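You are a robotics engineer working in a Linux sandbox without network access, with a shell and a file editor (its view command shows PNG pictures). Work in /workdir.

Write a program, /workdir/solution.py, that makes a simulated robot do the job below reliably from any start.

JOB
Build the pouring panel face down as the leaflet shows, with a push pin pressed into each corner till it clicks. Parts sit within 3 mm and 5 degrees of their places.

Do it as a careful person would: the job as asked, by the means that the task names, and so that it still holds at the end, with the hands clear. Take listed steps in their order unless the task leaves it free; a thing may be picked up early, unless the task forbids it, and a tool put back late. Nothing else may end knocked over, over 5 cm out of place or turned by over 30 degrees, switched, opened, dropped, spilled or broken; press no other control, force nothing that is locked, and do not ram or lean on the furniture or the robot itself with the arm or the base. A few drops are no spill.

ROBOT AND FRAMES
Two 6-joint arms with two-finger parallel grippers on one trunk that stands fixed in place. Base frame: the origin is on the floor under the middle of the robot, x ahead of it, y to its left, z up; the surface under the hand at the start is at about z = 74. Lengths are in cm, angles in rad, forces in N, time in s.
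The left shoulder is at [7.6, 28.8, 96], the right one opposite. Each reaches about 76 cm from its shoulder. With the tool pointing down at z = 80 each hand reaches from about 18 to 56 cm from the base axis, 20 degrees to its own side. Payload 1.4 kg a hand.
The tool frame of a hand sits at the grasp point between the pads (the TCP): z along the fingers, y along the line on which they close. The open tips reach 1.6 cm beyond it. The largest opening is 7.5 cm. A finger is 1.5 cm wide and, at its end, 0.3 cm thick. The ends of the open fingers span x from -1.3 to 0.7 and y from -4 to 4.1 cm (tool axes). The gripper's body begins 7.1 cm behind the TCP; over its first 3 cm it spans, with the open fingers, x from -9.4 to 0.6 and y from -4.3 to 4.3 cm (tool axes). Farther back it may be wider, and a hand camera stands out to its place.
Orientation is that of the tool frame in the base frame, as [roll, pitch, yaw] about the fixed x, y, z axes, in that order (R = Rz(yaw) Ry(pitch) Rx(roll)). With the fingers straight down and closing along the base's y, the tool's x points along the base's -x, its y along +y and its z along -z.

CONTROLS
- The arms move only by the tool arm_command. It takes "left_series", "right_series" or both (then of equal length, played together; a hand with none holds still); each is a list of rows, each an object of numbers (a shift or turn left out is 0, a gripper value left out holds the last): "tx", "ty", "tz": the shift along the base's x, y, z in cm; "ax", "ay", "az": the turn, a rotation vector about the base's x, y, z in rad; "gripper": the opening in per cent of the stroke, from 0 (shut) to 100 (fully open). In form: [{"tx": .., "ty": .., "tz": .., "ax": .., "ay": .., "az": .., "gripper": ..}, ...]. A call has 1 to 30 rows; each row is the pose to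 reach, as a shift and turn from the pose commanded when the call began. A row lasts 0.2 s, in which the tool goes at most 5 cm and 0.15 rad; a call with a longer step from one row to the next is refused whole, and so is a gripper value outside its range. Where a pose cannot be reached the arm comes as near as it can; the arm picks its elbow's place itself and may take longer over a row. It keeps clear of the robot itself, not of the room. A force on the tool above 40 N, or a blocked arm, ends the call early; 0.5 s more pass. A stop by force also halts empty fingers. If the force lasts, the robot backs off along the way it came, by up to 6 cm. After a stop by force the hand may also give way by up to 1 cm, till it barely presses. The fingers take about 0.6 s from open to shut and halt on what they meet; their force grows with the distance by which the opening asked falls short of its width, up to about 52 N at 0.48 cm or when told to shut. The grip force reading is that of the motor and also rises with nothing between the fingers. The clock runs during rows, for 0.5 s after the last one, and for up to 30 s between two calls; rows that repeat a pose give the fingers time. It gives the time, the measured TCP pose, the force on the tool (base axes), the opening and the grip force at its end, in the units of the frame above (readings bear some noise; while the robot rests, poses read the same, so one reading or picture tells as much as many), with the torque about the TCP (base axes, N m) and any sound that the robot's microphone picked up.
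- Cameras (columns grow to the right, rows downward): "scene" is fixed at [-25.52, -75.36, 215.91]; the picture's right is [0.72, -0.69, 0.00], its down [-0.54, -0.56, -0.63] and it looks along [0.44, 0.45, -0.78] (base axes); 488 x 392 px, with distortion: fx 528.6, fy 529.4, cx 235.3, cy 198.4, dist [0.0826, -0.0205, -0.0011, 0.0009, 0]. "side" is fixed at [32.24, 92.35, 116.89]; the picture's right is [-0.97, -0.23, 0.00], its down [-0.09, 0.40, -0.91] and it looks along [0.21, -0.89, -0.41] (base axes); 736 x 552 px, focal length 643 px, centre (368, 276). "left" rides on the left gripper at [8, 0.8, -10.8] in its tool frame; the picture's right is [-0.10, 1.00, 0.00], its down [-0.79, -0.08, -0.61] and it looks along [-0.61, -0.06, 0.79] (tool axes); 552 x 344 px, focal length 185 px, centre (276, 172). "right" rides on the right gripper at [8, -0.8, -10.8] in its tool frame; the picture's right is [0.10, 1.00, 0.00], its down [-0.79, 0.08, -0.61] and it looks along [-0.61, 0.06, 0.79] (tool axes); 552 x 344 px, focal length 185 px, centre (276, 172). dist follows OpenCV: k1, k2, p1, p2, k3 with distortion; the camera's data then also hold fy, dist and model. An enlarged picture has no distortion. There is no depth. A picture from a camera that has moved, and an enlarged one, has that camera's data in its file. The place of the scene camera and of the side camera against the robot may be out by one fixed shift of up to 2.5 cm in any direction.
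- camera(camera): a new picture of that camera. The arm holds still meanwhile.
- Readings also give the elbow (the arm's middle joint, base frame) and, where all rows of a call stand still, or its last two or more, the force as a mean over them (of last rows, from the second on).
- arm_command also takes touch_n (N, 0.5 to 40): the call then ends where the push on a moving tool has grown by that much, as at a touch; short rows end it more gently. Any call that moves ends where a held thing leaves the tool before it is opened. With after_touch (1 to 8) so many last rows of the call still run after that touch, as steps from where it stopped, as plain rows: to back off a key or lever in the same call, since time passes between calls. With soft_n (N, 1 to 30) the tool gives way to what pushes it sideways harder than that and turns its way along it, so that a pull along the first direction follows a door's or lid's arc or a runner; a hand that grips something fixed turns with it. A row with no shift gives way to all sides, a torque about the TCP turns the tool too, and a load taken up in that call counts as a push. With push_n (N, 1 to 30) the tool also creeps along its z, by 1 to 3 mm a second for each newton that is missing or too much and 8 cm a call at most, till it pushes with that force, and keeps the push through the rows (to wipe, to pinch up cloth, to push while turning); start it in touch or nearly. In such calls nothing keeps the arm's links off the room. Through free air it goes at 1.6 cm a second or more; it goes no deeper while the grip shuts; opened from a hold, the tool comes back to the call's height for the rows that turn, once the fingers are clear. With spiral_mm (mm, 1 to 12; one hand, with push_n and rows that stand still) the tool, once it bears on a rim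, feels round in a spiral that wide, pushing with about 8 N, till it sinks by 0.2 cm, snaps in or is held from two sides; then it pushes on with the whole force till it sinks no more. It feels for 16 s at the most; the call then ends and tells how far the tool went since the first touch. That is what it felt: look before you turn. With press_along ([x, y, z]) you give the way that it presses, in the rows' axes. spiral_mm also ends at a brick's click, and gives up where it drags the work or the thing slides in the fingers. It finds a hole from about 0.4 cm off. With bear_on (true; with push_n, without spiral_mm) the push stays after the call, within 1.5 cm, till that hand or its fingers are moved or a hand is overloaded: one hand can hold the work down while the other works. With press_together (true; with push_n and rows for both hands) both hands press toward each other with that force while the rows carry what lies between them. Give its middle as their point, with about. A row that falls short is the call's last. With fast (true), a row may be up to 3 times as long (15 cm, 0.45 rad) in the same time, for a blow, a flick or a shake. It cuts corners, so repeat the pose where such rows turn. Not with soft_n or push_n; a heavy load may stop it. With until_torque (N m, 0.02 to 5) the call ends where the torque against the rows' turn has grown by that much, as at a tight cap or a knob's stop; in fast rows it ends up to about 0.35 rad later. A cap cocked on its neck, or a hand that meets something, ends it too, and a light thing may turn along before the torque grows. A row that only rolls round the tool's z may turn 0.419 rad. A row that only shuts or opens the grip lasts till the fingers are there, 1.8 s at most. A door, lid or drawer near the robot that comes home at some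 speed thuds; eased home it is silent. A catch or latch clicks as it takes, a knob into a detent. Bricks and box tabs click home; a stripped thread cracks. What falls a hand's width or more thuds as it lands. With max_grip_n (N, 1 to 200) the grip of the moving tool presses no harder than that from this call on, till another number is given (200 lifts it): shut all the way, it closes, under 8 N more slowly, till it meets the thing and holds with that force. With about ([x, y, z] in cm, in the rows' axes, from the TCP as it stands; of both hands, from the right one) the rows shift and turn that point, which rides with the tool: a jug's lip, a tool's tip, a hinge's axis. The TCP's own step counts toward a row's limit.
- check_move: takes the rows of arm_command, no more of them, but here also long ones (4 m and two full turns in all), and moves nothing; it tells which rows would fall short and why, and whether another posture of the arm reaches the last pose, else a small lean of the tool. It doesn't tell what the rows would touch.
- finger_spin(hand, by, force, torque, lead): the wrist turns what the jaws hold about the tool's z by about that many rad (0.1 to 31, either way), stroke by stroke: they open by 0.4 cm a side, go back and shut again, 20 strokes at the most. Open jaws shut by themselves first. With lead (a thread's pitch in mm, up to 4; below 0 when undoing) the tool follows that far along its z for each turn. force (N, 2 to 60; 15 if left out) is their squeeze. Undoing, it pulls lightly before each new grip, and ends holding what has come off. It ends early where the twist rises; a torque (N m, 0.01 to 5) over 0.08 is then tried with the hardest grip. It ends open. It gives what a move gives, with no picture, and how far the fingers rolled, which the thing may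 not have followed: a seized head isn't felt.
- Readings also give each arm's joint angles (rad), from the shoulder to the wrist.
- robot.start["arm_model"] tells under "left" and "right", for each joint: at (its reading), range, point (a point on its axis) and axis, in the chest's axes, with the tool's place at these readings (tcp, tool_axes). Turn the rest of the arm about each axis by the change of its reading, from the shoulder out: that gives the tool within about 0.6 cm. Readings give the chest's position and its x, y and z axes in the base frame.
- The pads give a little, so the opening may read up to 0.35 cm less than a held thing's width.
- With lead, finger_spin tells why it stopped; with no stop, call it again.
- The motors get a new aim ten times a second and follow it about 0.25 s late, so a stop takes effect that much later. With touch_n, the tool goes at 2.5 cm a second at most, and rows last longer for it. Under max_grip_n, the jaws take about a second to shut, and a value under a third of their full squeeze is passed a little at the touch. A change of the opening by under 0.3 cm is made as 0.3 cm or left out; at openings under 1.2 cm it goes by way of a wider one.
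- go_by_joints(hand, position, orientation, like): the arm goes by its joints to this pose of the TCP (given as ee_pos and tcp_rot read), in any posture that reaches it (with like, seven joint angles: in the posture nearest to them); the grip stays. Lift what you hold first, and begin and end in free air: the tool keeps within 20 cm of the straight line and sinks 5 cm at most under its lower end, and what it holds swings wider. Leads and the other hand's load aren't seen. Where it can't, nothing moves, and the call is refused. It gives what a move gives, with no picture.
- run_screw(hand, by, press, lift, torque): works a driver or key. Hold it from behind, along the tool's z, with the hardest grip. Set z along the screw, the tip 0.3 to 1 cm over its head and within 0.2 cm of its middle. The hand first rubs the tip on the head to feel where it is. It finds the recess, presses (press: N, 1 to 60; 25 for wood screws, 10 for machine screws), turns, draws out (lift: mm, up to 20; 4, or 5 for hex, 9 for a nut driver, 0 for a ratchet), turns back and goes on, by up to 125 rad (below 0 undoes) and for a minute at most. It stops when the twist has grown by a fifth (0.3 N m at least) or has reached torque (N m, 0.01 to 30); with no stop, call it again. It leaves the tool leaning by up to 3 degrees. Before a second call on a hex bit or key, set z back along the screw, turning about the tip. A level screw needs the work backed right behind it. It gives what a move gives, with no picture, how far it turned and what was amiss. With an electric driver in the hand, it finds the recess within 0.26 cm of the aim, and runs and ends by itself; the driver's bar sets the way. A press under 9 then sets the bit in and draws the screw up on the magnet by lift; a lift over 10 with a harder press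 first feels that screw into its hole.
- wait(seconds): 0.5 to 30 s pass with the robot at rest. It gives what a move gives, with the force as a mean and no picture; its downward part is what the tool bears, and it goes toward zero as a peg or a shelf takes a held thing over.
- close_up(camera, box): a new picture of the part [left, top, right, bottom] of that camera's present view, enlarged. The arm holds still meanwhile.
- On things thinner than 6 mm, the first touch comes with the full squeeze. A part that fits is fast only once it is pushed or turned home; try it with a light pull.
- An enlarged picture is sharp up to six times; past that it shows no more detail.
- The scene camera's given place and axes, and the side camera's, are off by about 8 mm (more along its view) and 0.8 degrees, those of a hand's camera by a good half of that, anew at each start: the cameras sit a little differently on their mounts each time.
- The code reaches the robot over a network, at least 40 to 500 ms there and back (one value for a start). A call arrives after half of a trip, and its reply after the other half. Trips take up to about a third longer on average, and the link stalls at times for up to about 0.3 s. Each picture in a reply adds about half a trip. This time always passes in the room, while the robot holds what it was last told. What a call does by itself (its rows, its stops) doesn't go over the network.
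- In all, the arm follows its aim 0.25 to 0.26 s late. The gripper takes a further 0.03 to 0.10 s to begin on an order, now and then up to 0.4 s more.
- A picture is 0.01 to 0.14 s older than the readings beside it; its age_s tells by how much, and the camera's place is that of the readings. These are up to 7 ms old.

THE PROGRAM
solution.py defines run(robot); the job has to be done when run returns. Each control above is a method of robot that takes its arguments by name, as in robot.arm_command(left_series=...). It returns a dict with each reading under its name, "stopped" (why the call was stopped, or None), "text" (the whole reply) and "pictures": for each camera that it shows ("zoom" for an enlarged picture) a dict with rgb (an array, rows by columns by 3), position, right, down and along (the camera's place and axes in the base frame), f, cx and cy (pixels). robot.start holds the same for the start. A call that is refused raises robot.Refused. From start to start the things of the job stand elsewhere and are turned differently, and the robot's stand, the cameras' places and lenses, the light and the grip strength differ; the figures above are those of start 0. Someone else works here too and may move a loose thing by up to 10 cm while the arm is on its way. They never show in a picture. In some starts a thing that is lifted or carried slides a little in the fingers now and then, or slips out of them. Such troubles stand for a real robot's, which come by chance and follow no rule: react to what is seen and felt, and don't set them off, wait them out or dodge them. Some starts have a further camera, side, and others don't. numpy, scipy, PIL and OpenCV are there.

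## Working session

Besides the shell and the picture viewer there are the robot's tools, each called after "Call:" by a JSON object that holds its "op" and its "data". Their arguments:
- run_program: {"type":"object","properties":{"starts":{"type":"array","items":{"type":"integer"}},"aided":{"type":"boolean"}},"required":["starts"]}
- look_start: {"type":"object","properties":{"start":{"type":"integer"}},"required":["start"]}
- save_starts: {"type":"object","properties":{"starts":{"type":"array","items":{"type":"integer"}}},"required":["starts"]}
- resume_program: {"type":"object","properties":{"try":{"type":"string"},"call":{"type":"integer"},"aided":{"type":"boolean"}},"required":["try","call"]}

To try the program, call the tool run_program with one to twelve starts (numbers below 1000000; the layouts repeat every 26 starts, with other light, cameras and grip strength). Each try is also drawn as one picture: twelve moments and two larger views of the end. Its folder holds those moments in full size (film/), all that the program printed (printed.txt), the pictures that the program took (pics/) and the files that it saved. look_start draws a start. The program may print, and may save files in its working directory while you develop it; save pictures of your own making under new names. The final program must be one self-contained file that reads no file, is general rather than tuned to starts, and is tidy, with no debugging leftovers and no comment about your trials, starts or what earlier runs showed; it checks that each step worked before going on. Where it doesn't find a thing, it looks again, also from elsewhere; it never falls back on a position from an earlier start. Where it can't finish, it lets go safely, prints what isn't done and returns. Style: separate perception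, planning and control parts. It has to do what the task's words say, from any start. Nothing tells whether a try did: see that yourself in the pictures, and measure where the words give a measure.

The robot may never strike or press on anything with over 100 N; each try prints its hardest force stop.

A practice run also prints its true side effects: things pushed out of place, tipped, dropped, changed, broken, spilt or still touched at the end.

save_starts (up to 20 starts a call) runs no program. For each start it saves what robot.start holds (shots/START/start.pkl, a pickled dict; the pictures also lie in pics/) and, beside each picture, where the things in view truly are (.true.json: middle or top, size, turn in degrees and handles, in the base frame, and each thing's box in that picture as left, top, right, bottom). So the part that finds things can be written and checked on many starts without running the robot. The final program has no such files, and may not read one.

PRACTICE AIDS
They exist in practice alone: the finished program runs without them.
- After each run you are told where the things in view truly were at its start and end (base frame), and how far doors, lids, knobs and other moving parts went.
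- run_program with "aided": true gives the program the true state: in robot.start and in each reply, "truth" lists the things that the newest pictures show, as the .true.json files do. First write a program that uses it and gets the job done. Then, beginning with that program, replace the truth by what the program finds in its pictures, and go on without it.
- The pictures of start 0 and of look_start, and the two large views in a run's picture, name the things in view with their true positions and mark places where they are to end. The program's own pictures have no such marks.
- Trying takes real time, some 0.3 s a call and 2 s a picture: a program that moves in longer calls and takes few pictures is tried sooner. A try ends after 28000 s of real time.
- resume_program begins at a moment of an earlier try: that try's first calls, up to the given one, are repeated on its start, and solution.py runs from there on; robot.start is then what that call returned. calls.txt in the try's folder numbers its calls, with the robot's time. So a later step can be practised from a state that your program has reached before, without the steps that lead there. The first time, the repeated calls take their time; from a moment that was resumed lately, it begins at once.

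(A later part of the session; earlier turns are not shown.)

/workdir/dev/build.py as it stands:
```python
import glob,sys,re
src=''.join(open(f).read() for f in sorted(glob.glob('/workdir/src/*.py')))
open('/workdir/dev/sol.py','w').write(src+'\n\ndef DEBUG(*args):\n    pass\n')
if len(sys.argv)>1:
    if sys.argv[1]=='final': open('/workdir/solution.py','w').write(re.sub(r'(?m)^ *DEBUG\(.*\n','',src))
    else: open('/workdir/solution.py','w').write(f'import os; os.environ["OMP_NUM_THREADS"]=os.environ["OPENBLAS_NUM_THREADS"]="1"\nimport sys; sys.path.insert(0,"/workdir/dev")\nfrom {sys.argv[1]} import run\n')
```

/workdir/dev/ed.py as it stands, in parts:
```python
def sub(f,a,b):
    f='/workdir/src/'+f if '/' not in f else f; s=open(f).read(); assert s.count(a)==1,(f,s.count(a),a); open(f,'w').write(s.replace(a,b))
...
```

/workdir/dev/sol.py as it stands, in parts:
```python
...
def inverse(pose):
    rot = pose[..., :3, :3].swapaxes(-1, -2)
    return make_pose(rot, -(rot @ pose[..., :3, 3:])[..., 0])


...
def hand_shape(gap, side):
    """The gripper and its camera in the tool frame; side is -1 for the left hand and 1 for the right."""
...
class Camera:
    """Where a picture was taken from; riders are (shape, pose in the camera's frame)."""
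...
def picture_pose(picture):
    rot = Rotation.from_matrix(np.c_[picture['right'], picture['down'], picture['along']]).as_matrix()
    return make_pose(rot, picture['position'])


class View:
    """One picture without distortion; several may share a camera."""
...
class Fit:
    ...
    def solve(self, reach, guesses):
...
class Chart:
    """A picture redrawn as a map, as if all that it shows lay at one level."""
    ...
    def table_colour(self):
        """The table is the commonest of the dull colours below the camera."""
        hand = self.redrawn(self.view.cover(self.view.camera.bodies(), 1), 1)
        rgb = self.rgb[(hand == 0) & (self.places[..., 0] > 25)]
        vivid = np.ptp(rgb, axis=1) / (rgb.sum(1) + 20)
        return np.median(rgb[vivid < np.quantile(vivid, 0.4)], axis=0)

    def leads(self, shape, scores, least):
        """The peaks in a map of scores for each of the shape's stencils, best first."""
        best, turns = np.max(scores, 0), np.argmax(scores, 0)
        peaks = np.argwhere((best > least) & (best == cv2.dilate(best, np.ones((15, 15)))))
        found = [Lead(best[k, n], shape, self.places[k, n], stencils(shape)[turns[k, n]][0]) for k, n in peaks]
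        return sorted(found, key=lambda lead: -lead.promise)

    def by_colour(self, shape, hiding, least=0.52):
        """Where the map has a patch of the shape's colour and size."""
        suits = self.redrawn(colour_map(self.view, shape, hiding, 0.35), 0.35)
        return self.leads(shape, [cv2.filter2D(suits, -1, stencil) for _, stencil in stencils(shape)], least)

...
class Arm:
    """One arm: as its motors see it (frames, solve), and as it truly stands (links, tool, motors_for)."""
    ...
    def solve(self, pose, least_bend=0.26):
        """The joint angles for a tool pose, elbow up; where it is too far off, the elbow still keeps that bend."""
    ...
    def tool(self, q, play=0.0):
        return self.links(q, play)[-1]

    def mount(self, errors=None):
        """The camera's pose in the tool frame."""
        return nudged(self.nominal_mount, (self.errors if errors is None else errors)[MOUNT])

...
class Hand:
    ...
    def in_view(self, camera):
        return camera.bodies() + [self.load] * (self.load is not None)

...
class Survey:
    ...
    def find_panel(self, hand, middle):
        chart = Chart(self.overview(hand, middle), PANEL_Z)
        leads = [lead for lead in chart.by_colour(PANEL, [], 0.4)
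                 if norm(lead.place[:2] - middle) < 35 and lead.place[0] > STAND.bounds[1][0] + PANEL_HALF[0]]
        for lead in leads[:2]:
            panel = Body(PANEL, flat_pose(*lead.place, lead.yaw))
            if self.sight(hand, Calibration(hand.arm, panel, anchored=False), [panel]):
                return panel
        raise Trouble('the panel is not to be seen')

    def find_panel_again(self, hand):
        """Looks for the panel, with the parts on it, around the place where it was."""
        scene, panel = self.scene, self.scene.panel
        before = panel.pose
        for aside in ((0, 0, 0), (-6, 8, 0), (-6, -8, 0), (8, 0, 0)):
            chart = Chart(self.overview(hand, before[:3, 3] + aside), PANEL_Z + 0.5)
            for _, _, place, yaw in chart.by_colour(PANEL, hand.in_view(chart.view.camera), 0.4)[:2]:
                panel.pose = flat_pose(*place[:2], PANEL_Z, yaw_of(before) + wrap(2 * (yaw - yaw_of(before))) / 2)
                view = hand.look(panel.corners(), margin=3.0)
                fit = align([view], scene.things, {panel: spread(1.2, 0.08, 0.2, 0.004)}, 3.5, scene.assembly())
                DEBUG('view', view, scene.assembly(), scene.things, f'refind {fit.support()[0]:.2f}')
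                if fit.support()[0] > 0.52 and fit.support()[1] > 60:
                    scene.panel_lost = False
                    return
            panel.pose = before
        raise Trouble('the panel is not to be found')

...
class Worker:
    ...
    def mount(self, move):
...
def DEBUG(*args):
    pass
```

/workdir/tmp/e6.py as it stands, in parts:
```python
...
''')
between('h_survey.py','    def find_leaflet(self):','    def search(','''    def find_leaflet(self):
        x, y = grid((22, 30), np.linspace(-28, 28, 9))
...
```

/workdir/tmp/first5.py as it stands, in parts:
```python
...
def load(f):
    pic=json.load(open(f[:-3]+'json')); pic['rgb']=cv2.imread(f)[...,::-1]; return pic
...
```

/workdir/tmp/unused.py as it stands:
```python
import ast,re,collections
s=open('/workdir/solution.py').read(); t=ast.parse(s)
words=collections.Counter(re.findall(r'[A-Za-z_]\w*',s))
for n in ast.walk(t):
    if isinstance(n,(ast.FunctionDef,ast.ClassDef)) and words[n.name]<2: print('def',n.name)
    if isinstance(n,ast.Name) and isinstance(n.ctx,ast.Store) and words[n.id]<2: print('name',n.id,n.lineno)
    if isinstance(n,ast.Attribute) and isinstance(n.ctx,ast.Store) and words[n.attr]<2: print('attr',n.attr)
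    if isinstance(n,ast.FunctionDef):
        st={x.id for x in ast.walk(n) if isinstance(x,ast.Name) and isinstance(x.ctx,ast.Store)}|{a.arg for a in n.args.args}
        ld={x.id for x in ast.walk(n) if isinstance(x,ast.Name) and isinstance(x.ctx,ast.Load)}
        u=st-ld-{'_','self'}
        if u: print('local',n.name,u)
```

```bash
cd /workdir && cat src/c_fit.py | sed -n 78,298p; python3 - <<'E'
import cv2,numpy as np
fs=['043_start94/pics/004_right','043_start94/pics/005_zoom','043_start94/pics/006_zoom','070_start277/pics/004_right','070_start277/pics/005_zoom','070_start277/pics/006_zoom']
ims=[cv2.resize(cv2.imread(f'/workdir/runs/{f}.png'),(460,287),interpolation=cv2.INTER_AREA) for f in fs]
cv2.imwrite('/workdir/tmp/p.png',np.vstack([np.hstack(ims[:3]),np.hstack(ims[3:])]))
E
head -30 runs/070_start277/log.txt | cut -c1-160
```

```text
    def colours(self, pixels):
        """The colours at pixels, an array of rows by columns by 2, with the camera's cast taken out."""
        rgb = cv2.remap(self.image, np.float32(pixels), None, cv2.INTER_LINEAR, borderMode=cv2.BORDER_REPLICATE)
        return rgb * self.gain

    def cover(self, bodies, margin=0):
        """The part of the picture that the bodies take up, with a margin in pixels."""
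        mask = np.zeros(self.size[::-1], np.uint8)
        for body in bodies:
            for corners in body.shape.corners:
                local = carry(inverse(self.camera.pose) @ body.pose, corners)
                front, behind = local[local[:, 2] >= NEAREST, None], local[None, local[:, 2] < NEAREST]
                cuts = front + (behind - front) * (front[..., 2:] - NEAREST) / (front[..., 2:] - behind[..., 2:])
                local = np.vstack([front[:, 0], cuts.reshape(-1, 3)])
                if len(local):
                    pixels = local[:, :2] / local[:, 2:] * self.focal + self.centre
                    cv2.fillConvexPoly(mask, cv2.convexHull(np.int32(np.clip(pixels, -3e4, 3e4).round())), 1)
        return cv2.dilate(mask, np.ones((2 * margin + 1,) * 2))


class Matches:
    """The visible edge points of some bodies in one view, with the picture's edges near each."""

    CHOICES = 4

    def __init__(self, view, fitted, scene, reach, step=5.0):
        self.view = view
        eye = view.camera.pose[:3, 3]
        points, tangents, holes, owner = [], [], [], []
        for index, body in enumerate(fitted):
            local_eye = carry(inverse(body.pose), eye)
            p, t, h = body.shape.edge_points(local_eye, step * max(norm(local_eye), 8) / view.focal)
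            points.append(carry(body.pose, p))
            tangents.append(t @ body.pose[:3, :3].T)
            holes.append(h)
            owner.append(np.full(len(p), index))
        points, tangents, holes, owner = map(np.concatenate, (points, tangents, holes, owner))
        pixels, depth = view.project(points)
        along = view.project(points + 0.01 * tangents)[0] - pixels
        keep = np.flatnonzero((depth > NEAREST) & view.inside(pixels, 4) & (norm(along) > 0.002 * view.focal / depth))
        scene = list(scene) + view.camera.bodies()
        keep = keep[cast_all(scene, eye, points[keep] - eye, shrink=0.02)[0] > 0.998]
        along = unit(along[keep])
        across = np.c_[-along[:, 1], along[:, 0]]
        offset = np.maximum(1.2, 0.04 * view.focal / depth[keep])[:, None] * across
        (far0, side0, face0), (far1, side1, face1) = (
            cast_all(scene, eye, view.rays(pixels[keep] + sign * offset)) for sign in (-1, 1))
        seam = (side0 == side1) & (((face0 * face1).sum(1) > 0.95) | (side0 == BLUE)) & ~holes[keep]
        apart = np.abs(np.minimum(far0, 500) - np.minimum(far1, 500)) > 0.6
        good = (side0 != HAND) & (side1 != HAND) & (apart | ~seam)
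        self.sides = np.c_[side0, side1][good]
        keep = keep[good]
        self.points, self.pixels, self.owner, self.holes = points[keep], pixels[keep], owner[keep], holes[keep]
        self.sides[self.holes] = HOLE
        self.across = across[good]
        self.trust = np.where(seam[good], 0.3, 1.0)
        local = carry(inverse(view.camera.pose), self.points)
        slope = np.c_[self.across, -(self.across * local[:, :2]).sum(1) / local[:, 2]]
        self.gradient = view.focal / local[:, 2:] * slope @ view.camera.pose[:3, :3].T
        self.offsets = self.weights = np.zeros((0, self.CHOICES))
        if len(keep):
            self.search(int(np.ceil(reach)) + 3, along[good])

    def search(self, reach, along):
        steps = np.arange(-reach, reach + 1)
        line = self.pixels[:, None] + steps[:, None] * self.across[:, None]
        strips = [self.view.colours(line + k * along[:, None]) for k in (-1.5, 0, 1.5)]
        rgb = sum(strips) / 3
        slope = np.zeros_like(rgb)
        slope[:, 1:-1] = (rgb[:, 2:] - rgb[:, :-2]) / 2
        steep, change = norm(slope), norm(slope / np.sqrt(rgb + 8)) / 2
        skew = norm(np.sqrt(strips[2] + 8) - np.sqrt(strips[0] + 8)) / 3
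        kinds = colour_kinds(rgb, self.view.gain)
        rows = np.arange(len(rgb))
        suits = np.zeros_like(change)
        suits[:, 2:-2] = kinds[rows, :-4, self.sides[:, 0]] * kinds[rows, 4:, self.sides[:, 1]]
        before, after = np.roll(steep, 1, 1), np.roll(steep, -1, 1)
        peak = (steep > before) & (steep >= after) & self.view.inside(line, 1)
        weight = peak * suits * change ** 2 / (change ** 2 + 0.25 ** 2) * soft(change - skew, 0, 0.6 * change + 1e-6)
        weight *= soft(change, 0.05, 0.12)
        fine = steps + 0.5 * (before - after) / np.minimum(before - 2 * steep + after, -1e-6)
        best = np.argsort(-weight, axis=1)[:, :self.CHOICES]
        self.offsets = np.clip(np.take_along_axis(fine, best, 1), -reach, reach)
        self.weights = np.take_along_axis(weight, best, 1)

    def pull(self, pose, mask=True):
        """How the edge points move across their edges, in pixels, with a step of pose."""
        rows = np.c_[self.gradient, np.cross(self.points - pose[:3, 3], self.gradient)]
        return rows * np.broadcast_to(mask, len(rows))[:, None]


def spread(shift, turn, lift=None, tilt=None):
    """A pose's covariance: sideways shift, turn about z, and shift along z and tilt where they differ."""
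    lift, tilt = shift if lift is None else lift, turn if tilt is None else tilt
    return np.diag(np.square([shift, shift, lift, tilt, tilt, turn]))


def lying(shift, turn):
    return spread(shift, turn, 0.003, 0.0003)


def spread_in(frame, shifts, turns, pose):
    """The covariance of a pose that may shift along and turn about the axes of another frame."""
    axes = frame[:3, :3]
    slope = np.block([[axes, np.cross(axes.T, pose[:3, 3] - frame[:3, 3]).T], [0 * axes, axes]]) * np.r_[shifts, turns]
    return slope @ slope.T


class Fit:
    """Moves cameras and bodies till the bodies' edges lie on those in the pictures.

    free maps each camera or body that may move to the covariance of its present pose.
    """

    PIXEL_NOISE = 1.0
    CLUTTER = 0.12

    def __init__(self, views, fitted, scene, free, reach, guesses=0):
        self.views, self.fitted, self.scene = views, list(fitted), scene
        self.things = list(free)
        self.prior = np.zeros((6 * len(free),) * 2)
        for k, thing in enumerate(self.things):
            self.prior[6 * k:6 * k + 6, 6 * k:6 * k + 6] = np.linalg.inv(free[thing])
        self.moved = np.zeros(len(self.prior))
        while True:
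            last = reach <= 3
            self.measure(reach, 5.0 if reach < 8 else 8.0)
            step = self.solve(reach, guesses)
            for k, thing in enumerate(self.things):
                thing.pose = nudged(thing.pose, step[6 * k:6 * k + 6])
            self.moved += step
            if last:
                break
            reach, guesses = max(3, reach / 2.5), 0
        miss = self.offsets - (self.rows @ step)[:, None]
        self.agree = (soft(self.weights, 0.05, 0.4) * np.exp(-0.5 * (miss / 0.9) ** 2)).max(1, initial=0)
        self.covariance = np.linalg.inv(self.information)

    def measure(self, reach, step):
        self.matches = [Matches(view, self.fitted, self.scene, reach, step) for view in self.views]
        blocks = []
        for match in self.matches:
            row = []
            for thing in self.things:
                if isinstance(thing, Camera):
                    row.append(-match.pull(thing.pose, thing is match.view.camera))
                else:
                    moves = np.array([thing in (body, body.base) for body in self.fitted])
                    row.append(match.pull(thing.pose, moves[match.owner]))
            blocks.append(np.hstack(row))
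        self.rows = np.vstack(blocks)
        for name in ('offsets', 'weights', 'trust', 'owner', 'holes'):
            setattr(self, name, np.concatenate([getattr(match, name) for match in self.matches]))

    def likeness(self, step, blur):
        miss = self.offsets - (self.rows @ step)[:, None]
        return self.weights * np.exp(-0.5 * (miss / blur) ** 2)

    def merit(self, step, blur):
        total = self.moved + step
        return self.trust @ np.log(self.CLUTTER + self.likeness(step, blur).sum(1)) - total @ self.prior @ total

    def descend(self, step, blur):
        while True:
            blur = max(blur, 0.6)
            for _ in range(2):
                like = self.likeness(step, blur)
                like *= (self.trust / (self.CLUTTER + like.sum(1)))[:, None] / max(blur, self.PIXEL_NOISE) ** 2
                self.information = self.prior + self.rows.T @ (self.rows * like.sum(1)[:, None])
                step = np.linalg.solve(self.information,
                                       self.rows.T @ (like * self.offsets).sum(1) - self.prior @ self.moved)
            if blur <= 0.6:
                return step
            blur /= 1.35

    def solve(self, reach, guesses):
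        still = np.zeros(len(self.prior))
        found = [self.descend(still, blur) for blur in (reach / 2, reach / 6)]
        if guesses and len(self.rows):
            draws = np.random.default_rng(0).multivariate_normal(still, np.linalg.inv(self.prior), guesses)
            found += self.descend_from(draws, reach / 6, 6)
            found += self.descend_from(self.slides(self.best_of(found), reach), max(reach / 20, 1), 3)
        return self.best_of(found)

    def descend_from(self, steps, blur, count):
        return [self.descend(step, blur) for step in sorted(steps, key=lambda step: -self.merit(step, blur))[:count]]

    def best_of(self, steps):
        return self.descend(max(steps, key=lambda step: self.merit(step, 0.9)), 0.6)

    def slides(self, step, reach):
        """Steps either way from step, along the direction that the edges matched so far leave most open."""
        way = eigh(self.rows.T @ self.rows, self.information)[1][:, -1]
        return step + np.outer(np.linspace(-reach, reach, 41), way / max(np.abs(self.rows @ way).max(), 1e-6))

    def support(self, *bodies):
        """The share of these bodies' (or all) visible edges that the pictures show, and how many points that is."""
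        mine = self.trust * np.isin(self.owner, [self.fitted.index(body) for body in bodies or self.fitted])
        return float(mine @ self.agree / max(mine.sum(), 1)), float(mine @ self.agree)

    def misses(self, body, share):
        """Whether the pictures show the place of a body well, but less than that share of its edges."""
        mine = self.trust * (self.owner == self.fitted.index(body))
        return mine.sum() > 50 and mine @ self.agree < share * mine.sum()

    def doubt(self, thing):
        k = 6 * self.things.index(thing)
        return self.covariance[k:k + 6, k:k + 6]


def align(views, scene, free, slack, fitted=None):
    """A fit that looks for edges up to slack cm from where they are expected."""
    bodies = fitted or list(free)
    reaches = [max(slack * view.focal / max(norm(view.camera.pose[:3, 3] - body.middle), 12) for body in bodies)
               for view in views]
    if max(reaches) > 50:
        small = [view.shrunk(reach / 30) if reach > 30 else view for view, reach in zip(views, reaches)]
        Fit(small, bodies, scene, free, 30, guesses=80)
        return Fit(views, bodies, scene, free, 7.5)
    return Fit(views, bodies, scene, free, max(*reaches, 6), guesses=80)
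  14 TROUBLE the right camera does not make out the panel
  17 TROUBLE the panel is not to be seen
  86 look 0 left [ 49.   8. 100.] 1 0 3 2 1
  95 look 1 left [ 38. -13.  94.] 1 2 4 4 1
  98 look 2 left [ 49.  22. 100.] 2 2 4 4 1
  98 pick rake right short bar for [ 76. -44.  75.] cost -12.1
 101   confirm 0.88 moved [-0.04 -0.06 -0.03 -0.   -0.   -0.  ]
 103   confirm 0.91 moved [ 0.03  0.   -0.01 -0.01  0.    0.  ]
 113   grip 2.31 of 2.4 miss [-0.04  0.1   0.01] z [ 0.41 -0.12 -0.9 ] y [ 0.25  0.97 -0.02]
 115   load 0.91/0.91/0.90 all 0.91 gap 2.31 slip [-0.06 -0.01  0.    0.   -0.    0.01] 
 115 fetch corner block [ 76.4 -43.5  75.1] by [-11.7  -4.2   0. ] cost -13.2 bar x [ 0.33 -0.89 -0.31] z [-0.76 -0.44  0.48]
 117   load 0.72/0.72 all 0.72 gap 2.31 slip [-0.02  0.04  0.    0.    0.   -0.01] 
 127   touch miss [[-0.1, -0.0, -0.3], [-0.2, -0.0, -0.4]]
 166   drawn miss [[-0.1, -0.0, -0.0], [-0.1, -0.0, -0.0]]
 172 look 0 right [ 54. -30.  94.] 2 2 4 4 1
 172 fetch push pin [68.6 -5.9 75. ] by [-2.2 -6.   0. ] cost -10.8 bar x [ 0.92 -0.33 -0.21] z [-0.   -0.53  0.85]
 174   load 0.66/0.68 all 0.66 gap 2.31 slip [-0.13 -0.07 -0.1   0.   -0.    0.  ] 
 184   touch miss [[0.1, -0.0, 0.0], [0.1, -0.0, 0.1]]
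 205   drawn miss [[-0.1, 0.0, -0.0], [-0.1, 0.1, -0.1]]
 213 look 0 right [ 49. -14.  97.] 2 2 4 4 1
 213 fetch push pin [ 79.7 -30.9  75.2] by [-6.2 10.7  0. ] cost -10.2 bar x [ 0.85  0.49 -0.21] z [-0.27  0.73  0.63]
 215   load 0.64/0.86 all 0.86 gap 2.31 slip [ 0.23  0.    0.15  0.03  0.05 -0.03] 
 225   touch miss [[-0.0, -0.1, 0.1], [-0.0, -0.2, 0.1]]
 264   drawn miss [[0.1, 0.0, 0.0], [0.1, -0.0, 0.1]]
 269 look 0 right [ 59. -28.  88.] 2 2 4 4 1
 269 lay short bar right cost 3.7 from [ 57. -24.  84.] to [ 58. -22.  74.] relay True q [ 0.05  0.8   1.66  0.32  1.28 -0.46]
 271   load 0.82/0.82 all 0.82 gap 2.31 slip [-0.02  0.03  0.03 -0.   -0.    0.  ] 
 279 pick rake right short bar for [ 71. -25.  75.] cost -6.0
 281   confirm 0.91 moved [-0.04  0.01  0.   -0.    0.   -0.  ]
 283   confirm 0.90 moved [-0.05 -0.04  0.   -0.01 -0.01  0.  ]
```

View /workdir/tmp/p.png

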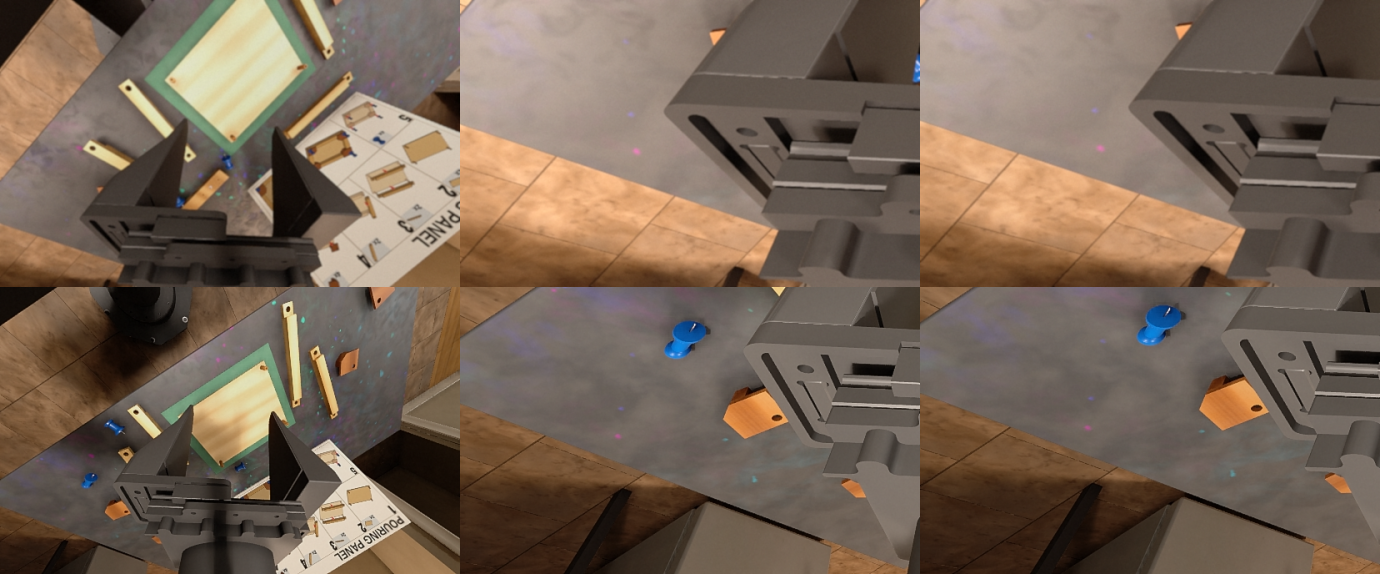

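```bash
cd /workdir && python3 - <<'E'
import sys; sys.path.insert(0,'dev')
from ed import *
sub('h_survey.py','for lead in leads[:2]:','for lead in leads[:3]:')
sub('h_survey.py','hand.in_view(chart.view.camera), 0.4)[:2]','hand.in_view(chart.view.camera), 0.3)[:2]')
E
python3 dev/build.py; grep -n "refind\|panel is not" runs/074_start283/log.txt; cat > tmp/first6.py <<'E'
"""whole pictures late in runs: best panel leads for two builds"""
import sys,glob,os,json,pickle,cv2,re,numpy as np
sys.path[:0]=['/workdir/dev','/workdir/tmp']
import sol,final_v15
st=pickle.load(open('/workdir/shots/0/start.pkl','rb'))
for d in sorted(sum((glob.glob(f'/workdir/runs/{p}*') for p in sys.argv[1:]),[])):
    fs=sorted((f for f in glob.glob(d+'/pics/*_right.png')+glob.glob(d+'/pics/*_left.png') if int(os.path.basename(f).split('_')[0])>420),key=lambda f:int(os.path.basename(f).split('_')[0]))
    for f in fs:
        pic=json.load(open(f[:-3]+'json'))
        if pic['position'][2]<100: continue
        pic['rgb']=cv2.imread(f)[...,::-1]; name=f[:-4].split('_')[-1]; row=[]
        for S in (final_v15,sol):
            arm=S.Arm(name,st); q=arm.solve(S.picture_pose(pic)@S.inverse(arm.nominal_mount)); m=arm.mount()
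            cam=S.Camera(arm.tool(q)@m,[(S.hand_shape(7.6,arm.side),S.inverse(m))])
            v=S.View(pic,cam); col=S.Chart(v,S.TABLE_Z).table_colour(); v.gain=np.float32(S.TABLE_GREY/col)
            row.append(' '.join(f'{l.promise:.2f}@{l.place[0]:.0f},{l.place[1]:.0f},{np.degrees(l.yaw):.0f}' for l in S.Chart(v,S.PANEL_Z+.5).by_colour(S.PANEL,[],0.25)[:2]))
        print(d[-12:],os.path.basename(f)[:-4],' || '.join(row))
E
python3 tmp/first6.py 074_start283 071_start262 074_start280 074_start282 076_start288 076_start294 050_start158 050_start171 | head -60
```

```text
148: 541 TROUBLE the panel is not where it was
050_start171 620_left 0.53@49,-5,-86 0.50@89,14,86 || 0.48@47,2,6 0.37@49,-5,-86
050_start171 741_left 0.62@12,22,-90 0.60@43,5,2 || 0.56@43,5,2 0.43@42,0,-82
050_start171 746_left 0.69@45,-3,-90 0.54@44,6,-78 || 0.48@45,4,6 0.48@45,-3,-90
050_start171 855_left 0.59@12,23,-2 0.58@42,12,-70 || 0.53@42,5,6 0.43@42,11,-70
050_start171 1126_left 0.82@42,4,6 0.61@12,20,2 || 0.79@42,4,6 0.36@12,19,2
050_start171 1608_left 0.62@45,8,-86 0.60@46,-0,-86 || 0.54@46,0,-86 0.53@45,8,-86
050_start171 1919_left 0.61@12,23,-90 0.61@43,6,2 || 0.58@43,6,2 0.45@42,1,-86
050_start171 2116_right 0.66@12,59,-2 0.64@42,6,-90 || 0.53@44,8,-2 0.53@44,6,-90
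050_start171 2154_right 0.66@12,-16,-2 0.65@43,6,-86 || 0.55@43,6,-90 0.36@43,13,-82
050_start171 2331_left 0.52@44,2,-90 0.51@45,11,-86 || 0.50@43,4,2 0.50@45,1,-86
050_start171 2512_right 0.63@45,5,-90 0.61@44,13,-86 || 0.56@43,9,-2 0.56@45,6,-90
050_start171 2819_left 0.60@46,-0,-90 0.58@46,8,-86 || 0.55@46,-0,-90 0.50@46,8,-86
050_start171 2831_left 0.59@46,1,6 0.59@12,39,-2 || 0.54@45,1,6 0.54@44,5,6
050_start171 2901_left 0.51@44,2,6 0.48@53,12,74 || 0.50@44,2,2 0.38@45,10,-78
050_start171 2914_left 0.51@44,2,6 0.49@54,12,74 || 0.50@44,2,2 0.49@46,0,-90
050_start171 3478_left 0.87@41,4,6 0.64@12,16,-2 || 0.85@42,4,6 0.35@12,16,-2
050_start171 3538_left 0.54@44,1,-90 0.49@42,6,2 || 0.50@45,1,-86 0.49@42,3,2
050_start171 3541_left 0.55@47,-3,-82 0.49@44,2,6 || 0.51@47,-1,-86 0.48@44,2,6
050_start171 3569_left 0.53@44,1,-90 0.51@42,6,2 || 0.50@45,1,-86 0.49@42,3,2
050_start171 3602_left 0.53@44,1,-90 0.48@42,6,6 || 0.50@45,1,-86 0.49@42,3,2
050_start171 3608_left 0.53@44,1,-90 0.47@42,6,6 || 0.50@45,1,-86 0.49@42,3,2
050_start171 3646_left 0.53@44,1,-90 0.47@44,11,-82 || 0.51@45,1,-86 0.49@42,3,2
050_start171 3805_left 0.51@44,1,-90 0.49@54,13,-86 || 0.48@42,3,6 0.48@45,1,-86
071_start262 485_right 0.64@48,5,6 0.46@65,-65,10 || 0.58@47,5,2 0.30@92,-7,-62
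071_start262 887_right 0.54@49,7,2 0.44@33,-65,-90 || 0.50@48,7,2 0.30@48,13,2
071_start262 891_right 0.63@92,-8,-90 0.58@50,4,-90 || 0.55@50,5,-90 0.51@47,7,2
071_start262 894_right 0.73@48,6,2 0.50@92,14,-90 || 0.72@48,6,2 0.32@90,5,-10
071_start262 898_right 0.73@48,7,2 0.61@65,-65,-90 || 0.61@48,6,2 0.36@91,-1,-90
071_start262 901_right 0.63@50,4,-90 0.62@50,11,-86 || 0.57@50,4,-90 0.44@50,11,-86
071_start262 906_right 0.46@37,-65,-10 0.38@90,-3,-42 || 0.28@14,-25,-66 0.27@17,-26,6
071_start262 910_left 0.50@12,55,86 0.43@13,37,-50 || 0.34@12,55,86 0.32@13,37,-54
071_start262 912_left 0.75@46,7,2 0.54@12,26,-90 || 0.73@45,7,2 0.33@32,75,86
071_start262 917_left 0.47@65,72,86 0.38@28,72,-82 || 0.31@65,72,82 0.30@28,72,-82
071_start262 920_left 0.76@46,8,2 0.43@80,1,2 || 0.69@45,8,2 0.26@81,-6,14
071_start262 930_right 0.52@48,4,-86 0.50@50,8,2 || 0.45@49,7,2 0.27@23,-24,-2
071_start262 939_right 0.72@47,6,2 0.40@15,-1,-90 || 0.62@47,6,2
071_start262 945_right 0.54@49,7,6 0.43@32,-65,-90 || 0.50@48,7,2 0.28@48,13,2
071_start262 949_right 0.59@48,7,2 0.52@50,4,-90 || 0.53@48,7,2 0.50@50,4,-90
071_start262 954_right 0.60@48,7,-6 0.49@18,-23,2 || 0.57@48,7,-6 0.33@25,10,2
071_start262 1077_right 0.54@92,14,-90 0.51@91,-8,-86 || 0.45@48,6,2 0.36@26,-64,2
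071_start262 1083_right 0.59@49,7,6 0.43@32,-65,-90 || 0.52@48,7,2 0.27@23,-35,2
071_start262 1087_right 0.58@49,7,2 0.50@91,-5,-66 || 0.46@48,7,2 0.25@88,1,-2
071_start262 1089_right 0.57@48,7,2 0.48@92,10,-90 || 0.52@48,7,2 0.29@92,10,-90
071_start262 1096_right 0.55@92,-5,70 0.41@18,-34,-2 || 0.31@92,-5,-70 0.26@20,-34,-14
071_start262 1102_left 0.46@13,33,-22 0.40@16,54,2 || 0.31@13,32,-22 0.27@14,57,-90
071_start262 1108_left 0.45@47,9,2 0.41@16,42,2 || 0.35@46,9,2 0.29@14,39,-90
071_start262 1112_left 0.74@46,6,2 0.60@12,20,-90 || 0.71@46,6,2 0.38@12,36,-90
071_start262 1115_left 0.44@90,66,-10 0.43@87,-13,86 || 0.28@52,5,-30 0.28@46,6,2
071_start262 1120_right 0.47@90,-2,-46 0.45@53,7,34 || 0.36@47,6,2 0.35@52,7,-26
071_start262 1123_right 0.58@58,-65,2 0.49@66,-65,2 || 0.37@58,-65,-2 0.27@72,-64,46
071_start262 1126_right 0.63@49,7,-2 0.38@18,-31,2 || 0.57@49,7,2 0.31@27,45,-30
071_start262 1131_right 0.56@78,-65,-2 0.45@91,-65,-2 || 0.33@78,-65,-2 0.26@18,-30,6
071_start262 1134_left 0.41@14,46,-46 0.39@74,72,-90 || 0.35@14,46,-46 0.31@75,68,-78
071_start262 1141_left 0.73@46,8,2 0.44@59,71,74 || 0.61@45,8,2 0.37@58,70,66
071_start262 1144_left 0.41@92,58,-2 0.39@91,42,-18 || 0.25@92,55,-90
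071_start262 1147_left 0.72@45,8,2 0.63@12,18,-90 || 0.68@45,8,2 0.35@12,18,-90
071_start262 1151_left 0.51@16,35,-6 0.49@12,37,86 || 0.38@16,35,-6 0.33@12,37,86
071_start262 1155_right 0.53@67,-65,-2 0.52@44,-64,-2 || 0.29@67,-65,-2 0.29@44,-64,-2
071_start262 1158_right 0.53@92,-4,-70 0.50@47,4,-74 || 0.47@46,4,-90 0.29@18,-26,6
071_start262 1163_right 0.57@71,-65,2 0.45@80,-65,2 || 0.37@71,-65,-2 0.31@50,2,-90
```

```bash
cd /workdir && python3 dev/build.py final && python3 tmp/unused.py; awk 'length>120' solution.py | wc -l; grep -c "DEBUG" solution.py; cp solution.py tmp/final_v16.py; cp -r src tmp/src_v16; diff tmp/final_v15.py solution.py
```

```text
0
0
885c885,888
<     """How well each pixel suits a shape, or unknown where the hand or these things are; a block shows on pale wood."""
---
>     """How well each pixel suits a shape, or unknown where the hand or these things are.
> 
>     A block also shows on pale wood; the panel shows against its mat, even where the light washes its colour out.
>     """
887c890,893
<     suits = colour_kinds(rgb, view.gain)[..., BLUE if shape is PIN else WOOD]
---
>     kinds = colour_kinds(rgb, view.gain)
>     suits = kinds[..., BLUE if shape is PIN else WOOD]
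>     if shape is PANEL:
>         suits = (suits + 1 - kinds[..., MAT]) / 2
2137c2143
<         for lead in leads[:2]:
---
>         for lead in leads[:3]:
2149c2155
<             for _, _, place, yaw in chart.by_colour(PANEL, hand.in_view(chart.view.camera), 0.4)[:2]:
---
>             for _, _, place, yaw in chart.by_colour(PANEL, hand.in_view(chart.view.camera), 0.3)[:2]:
```

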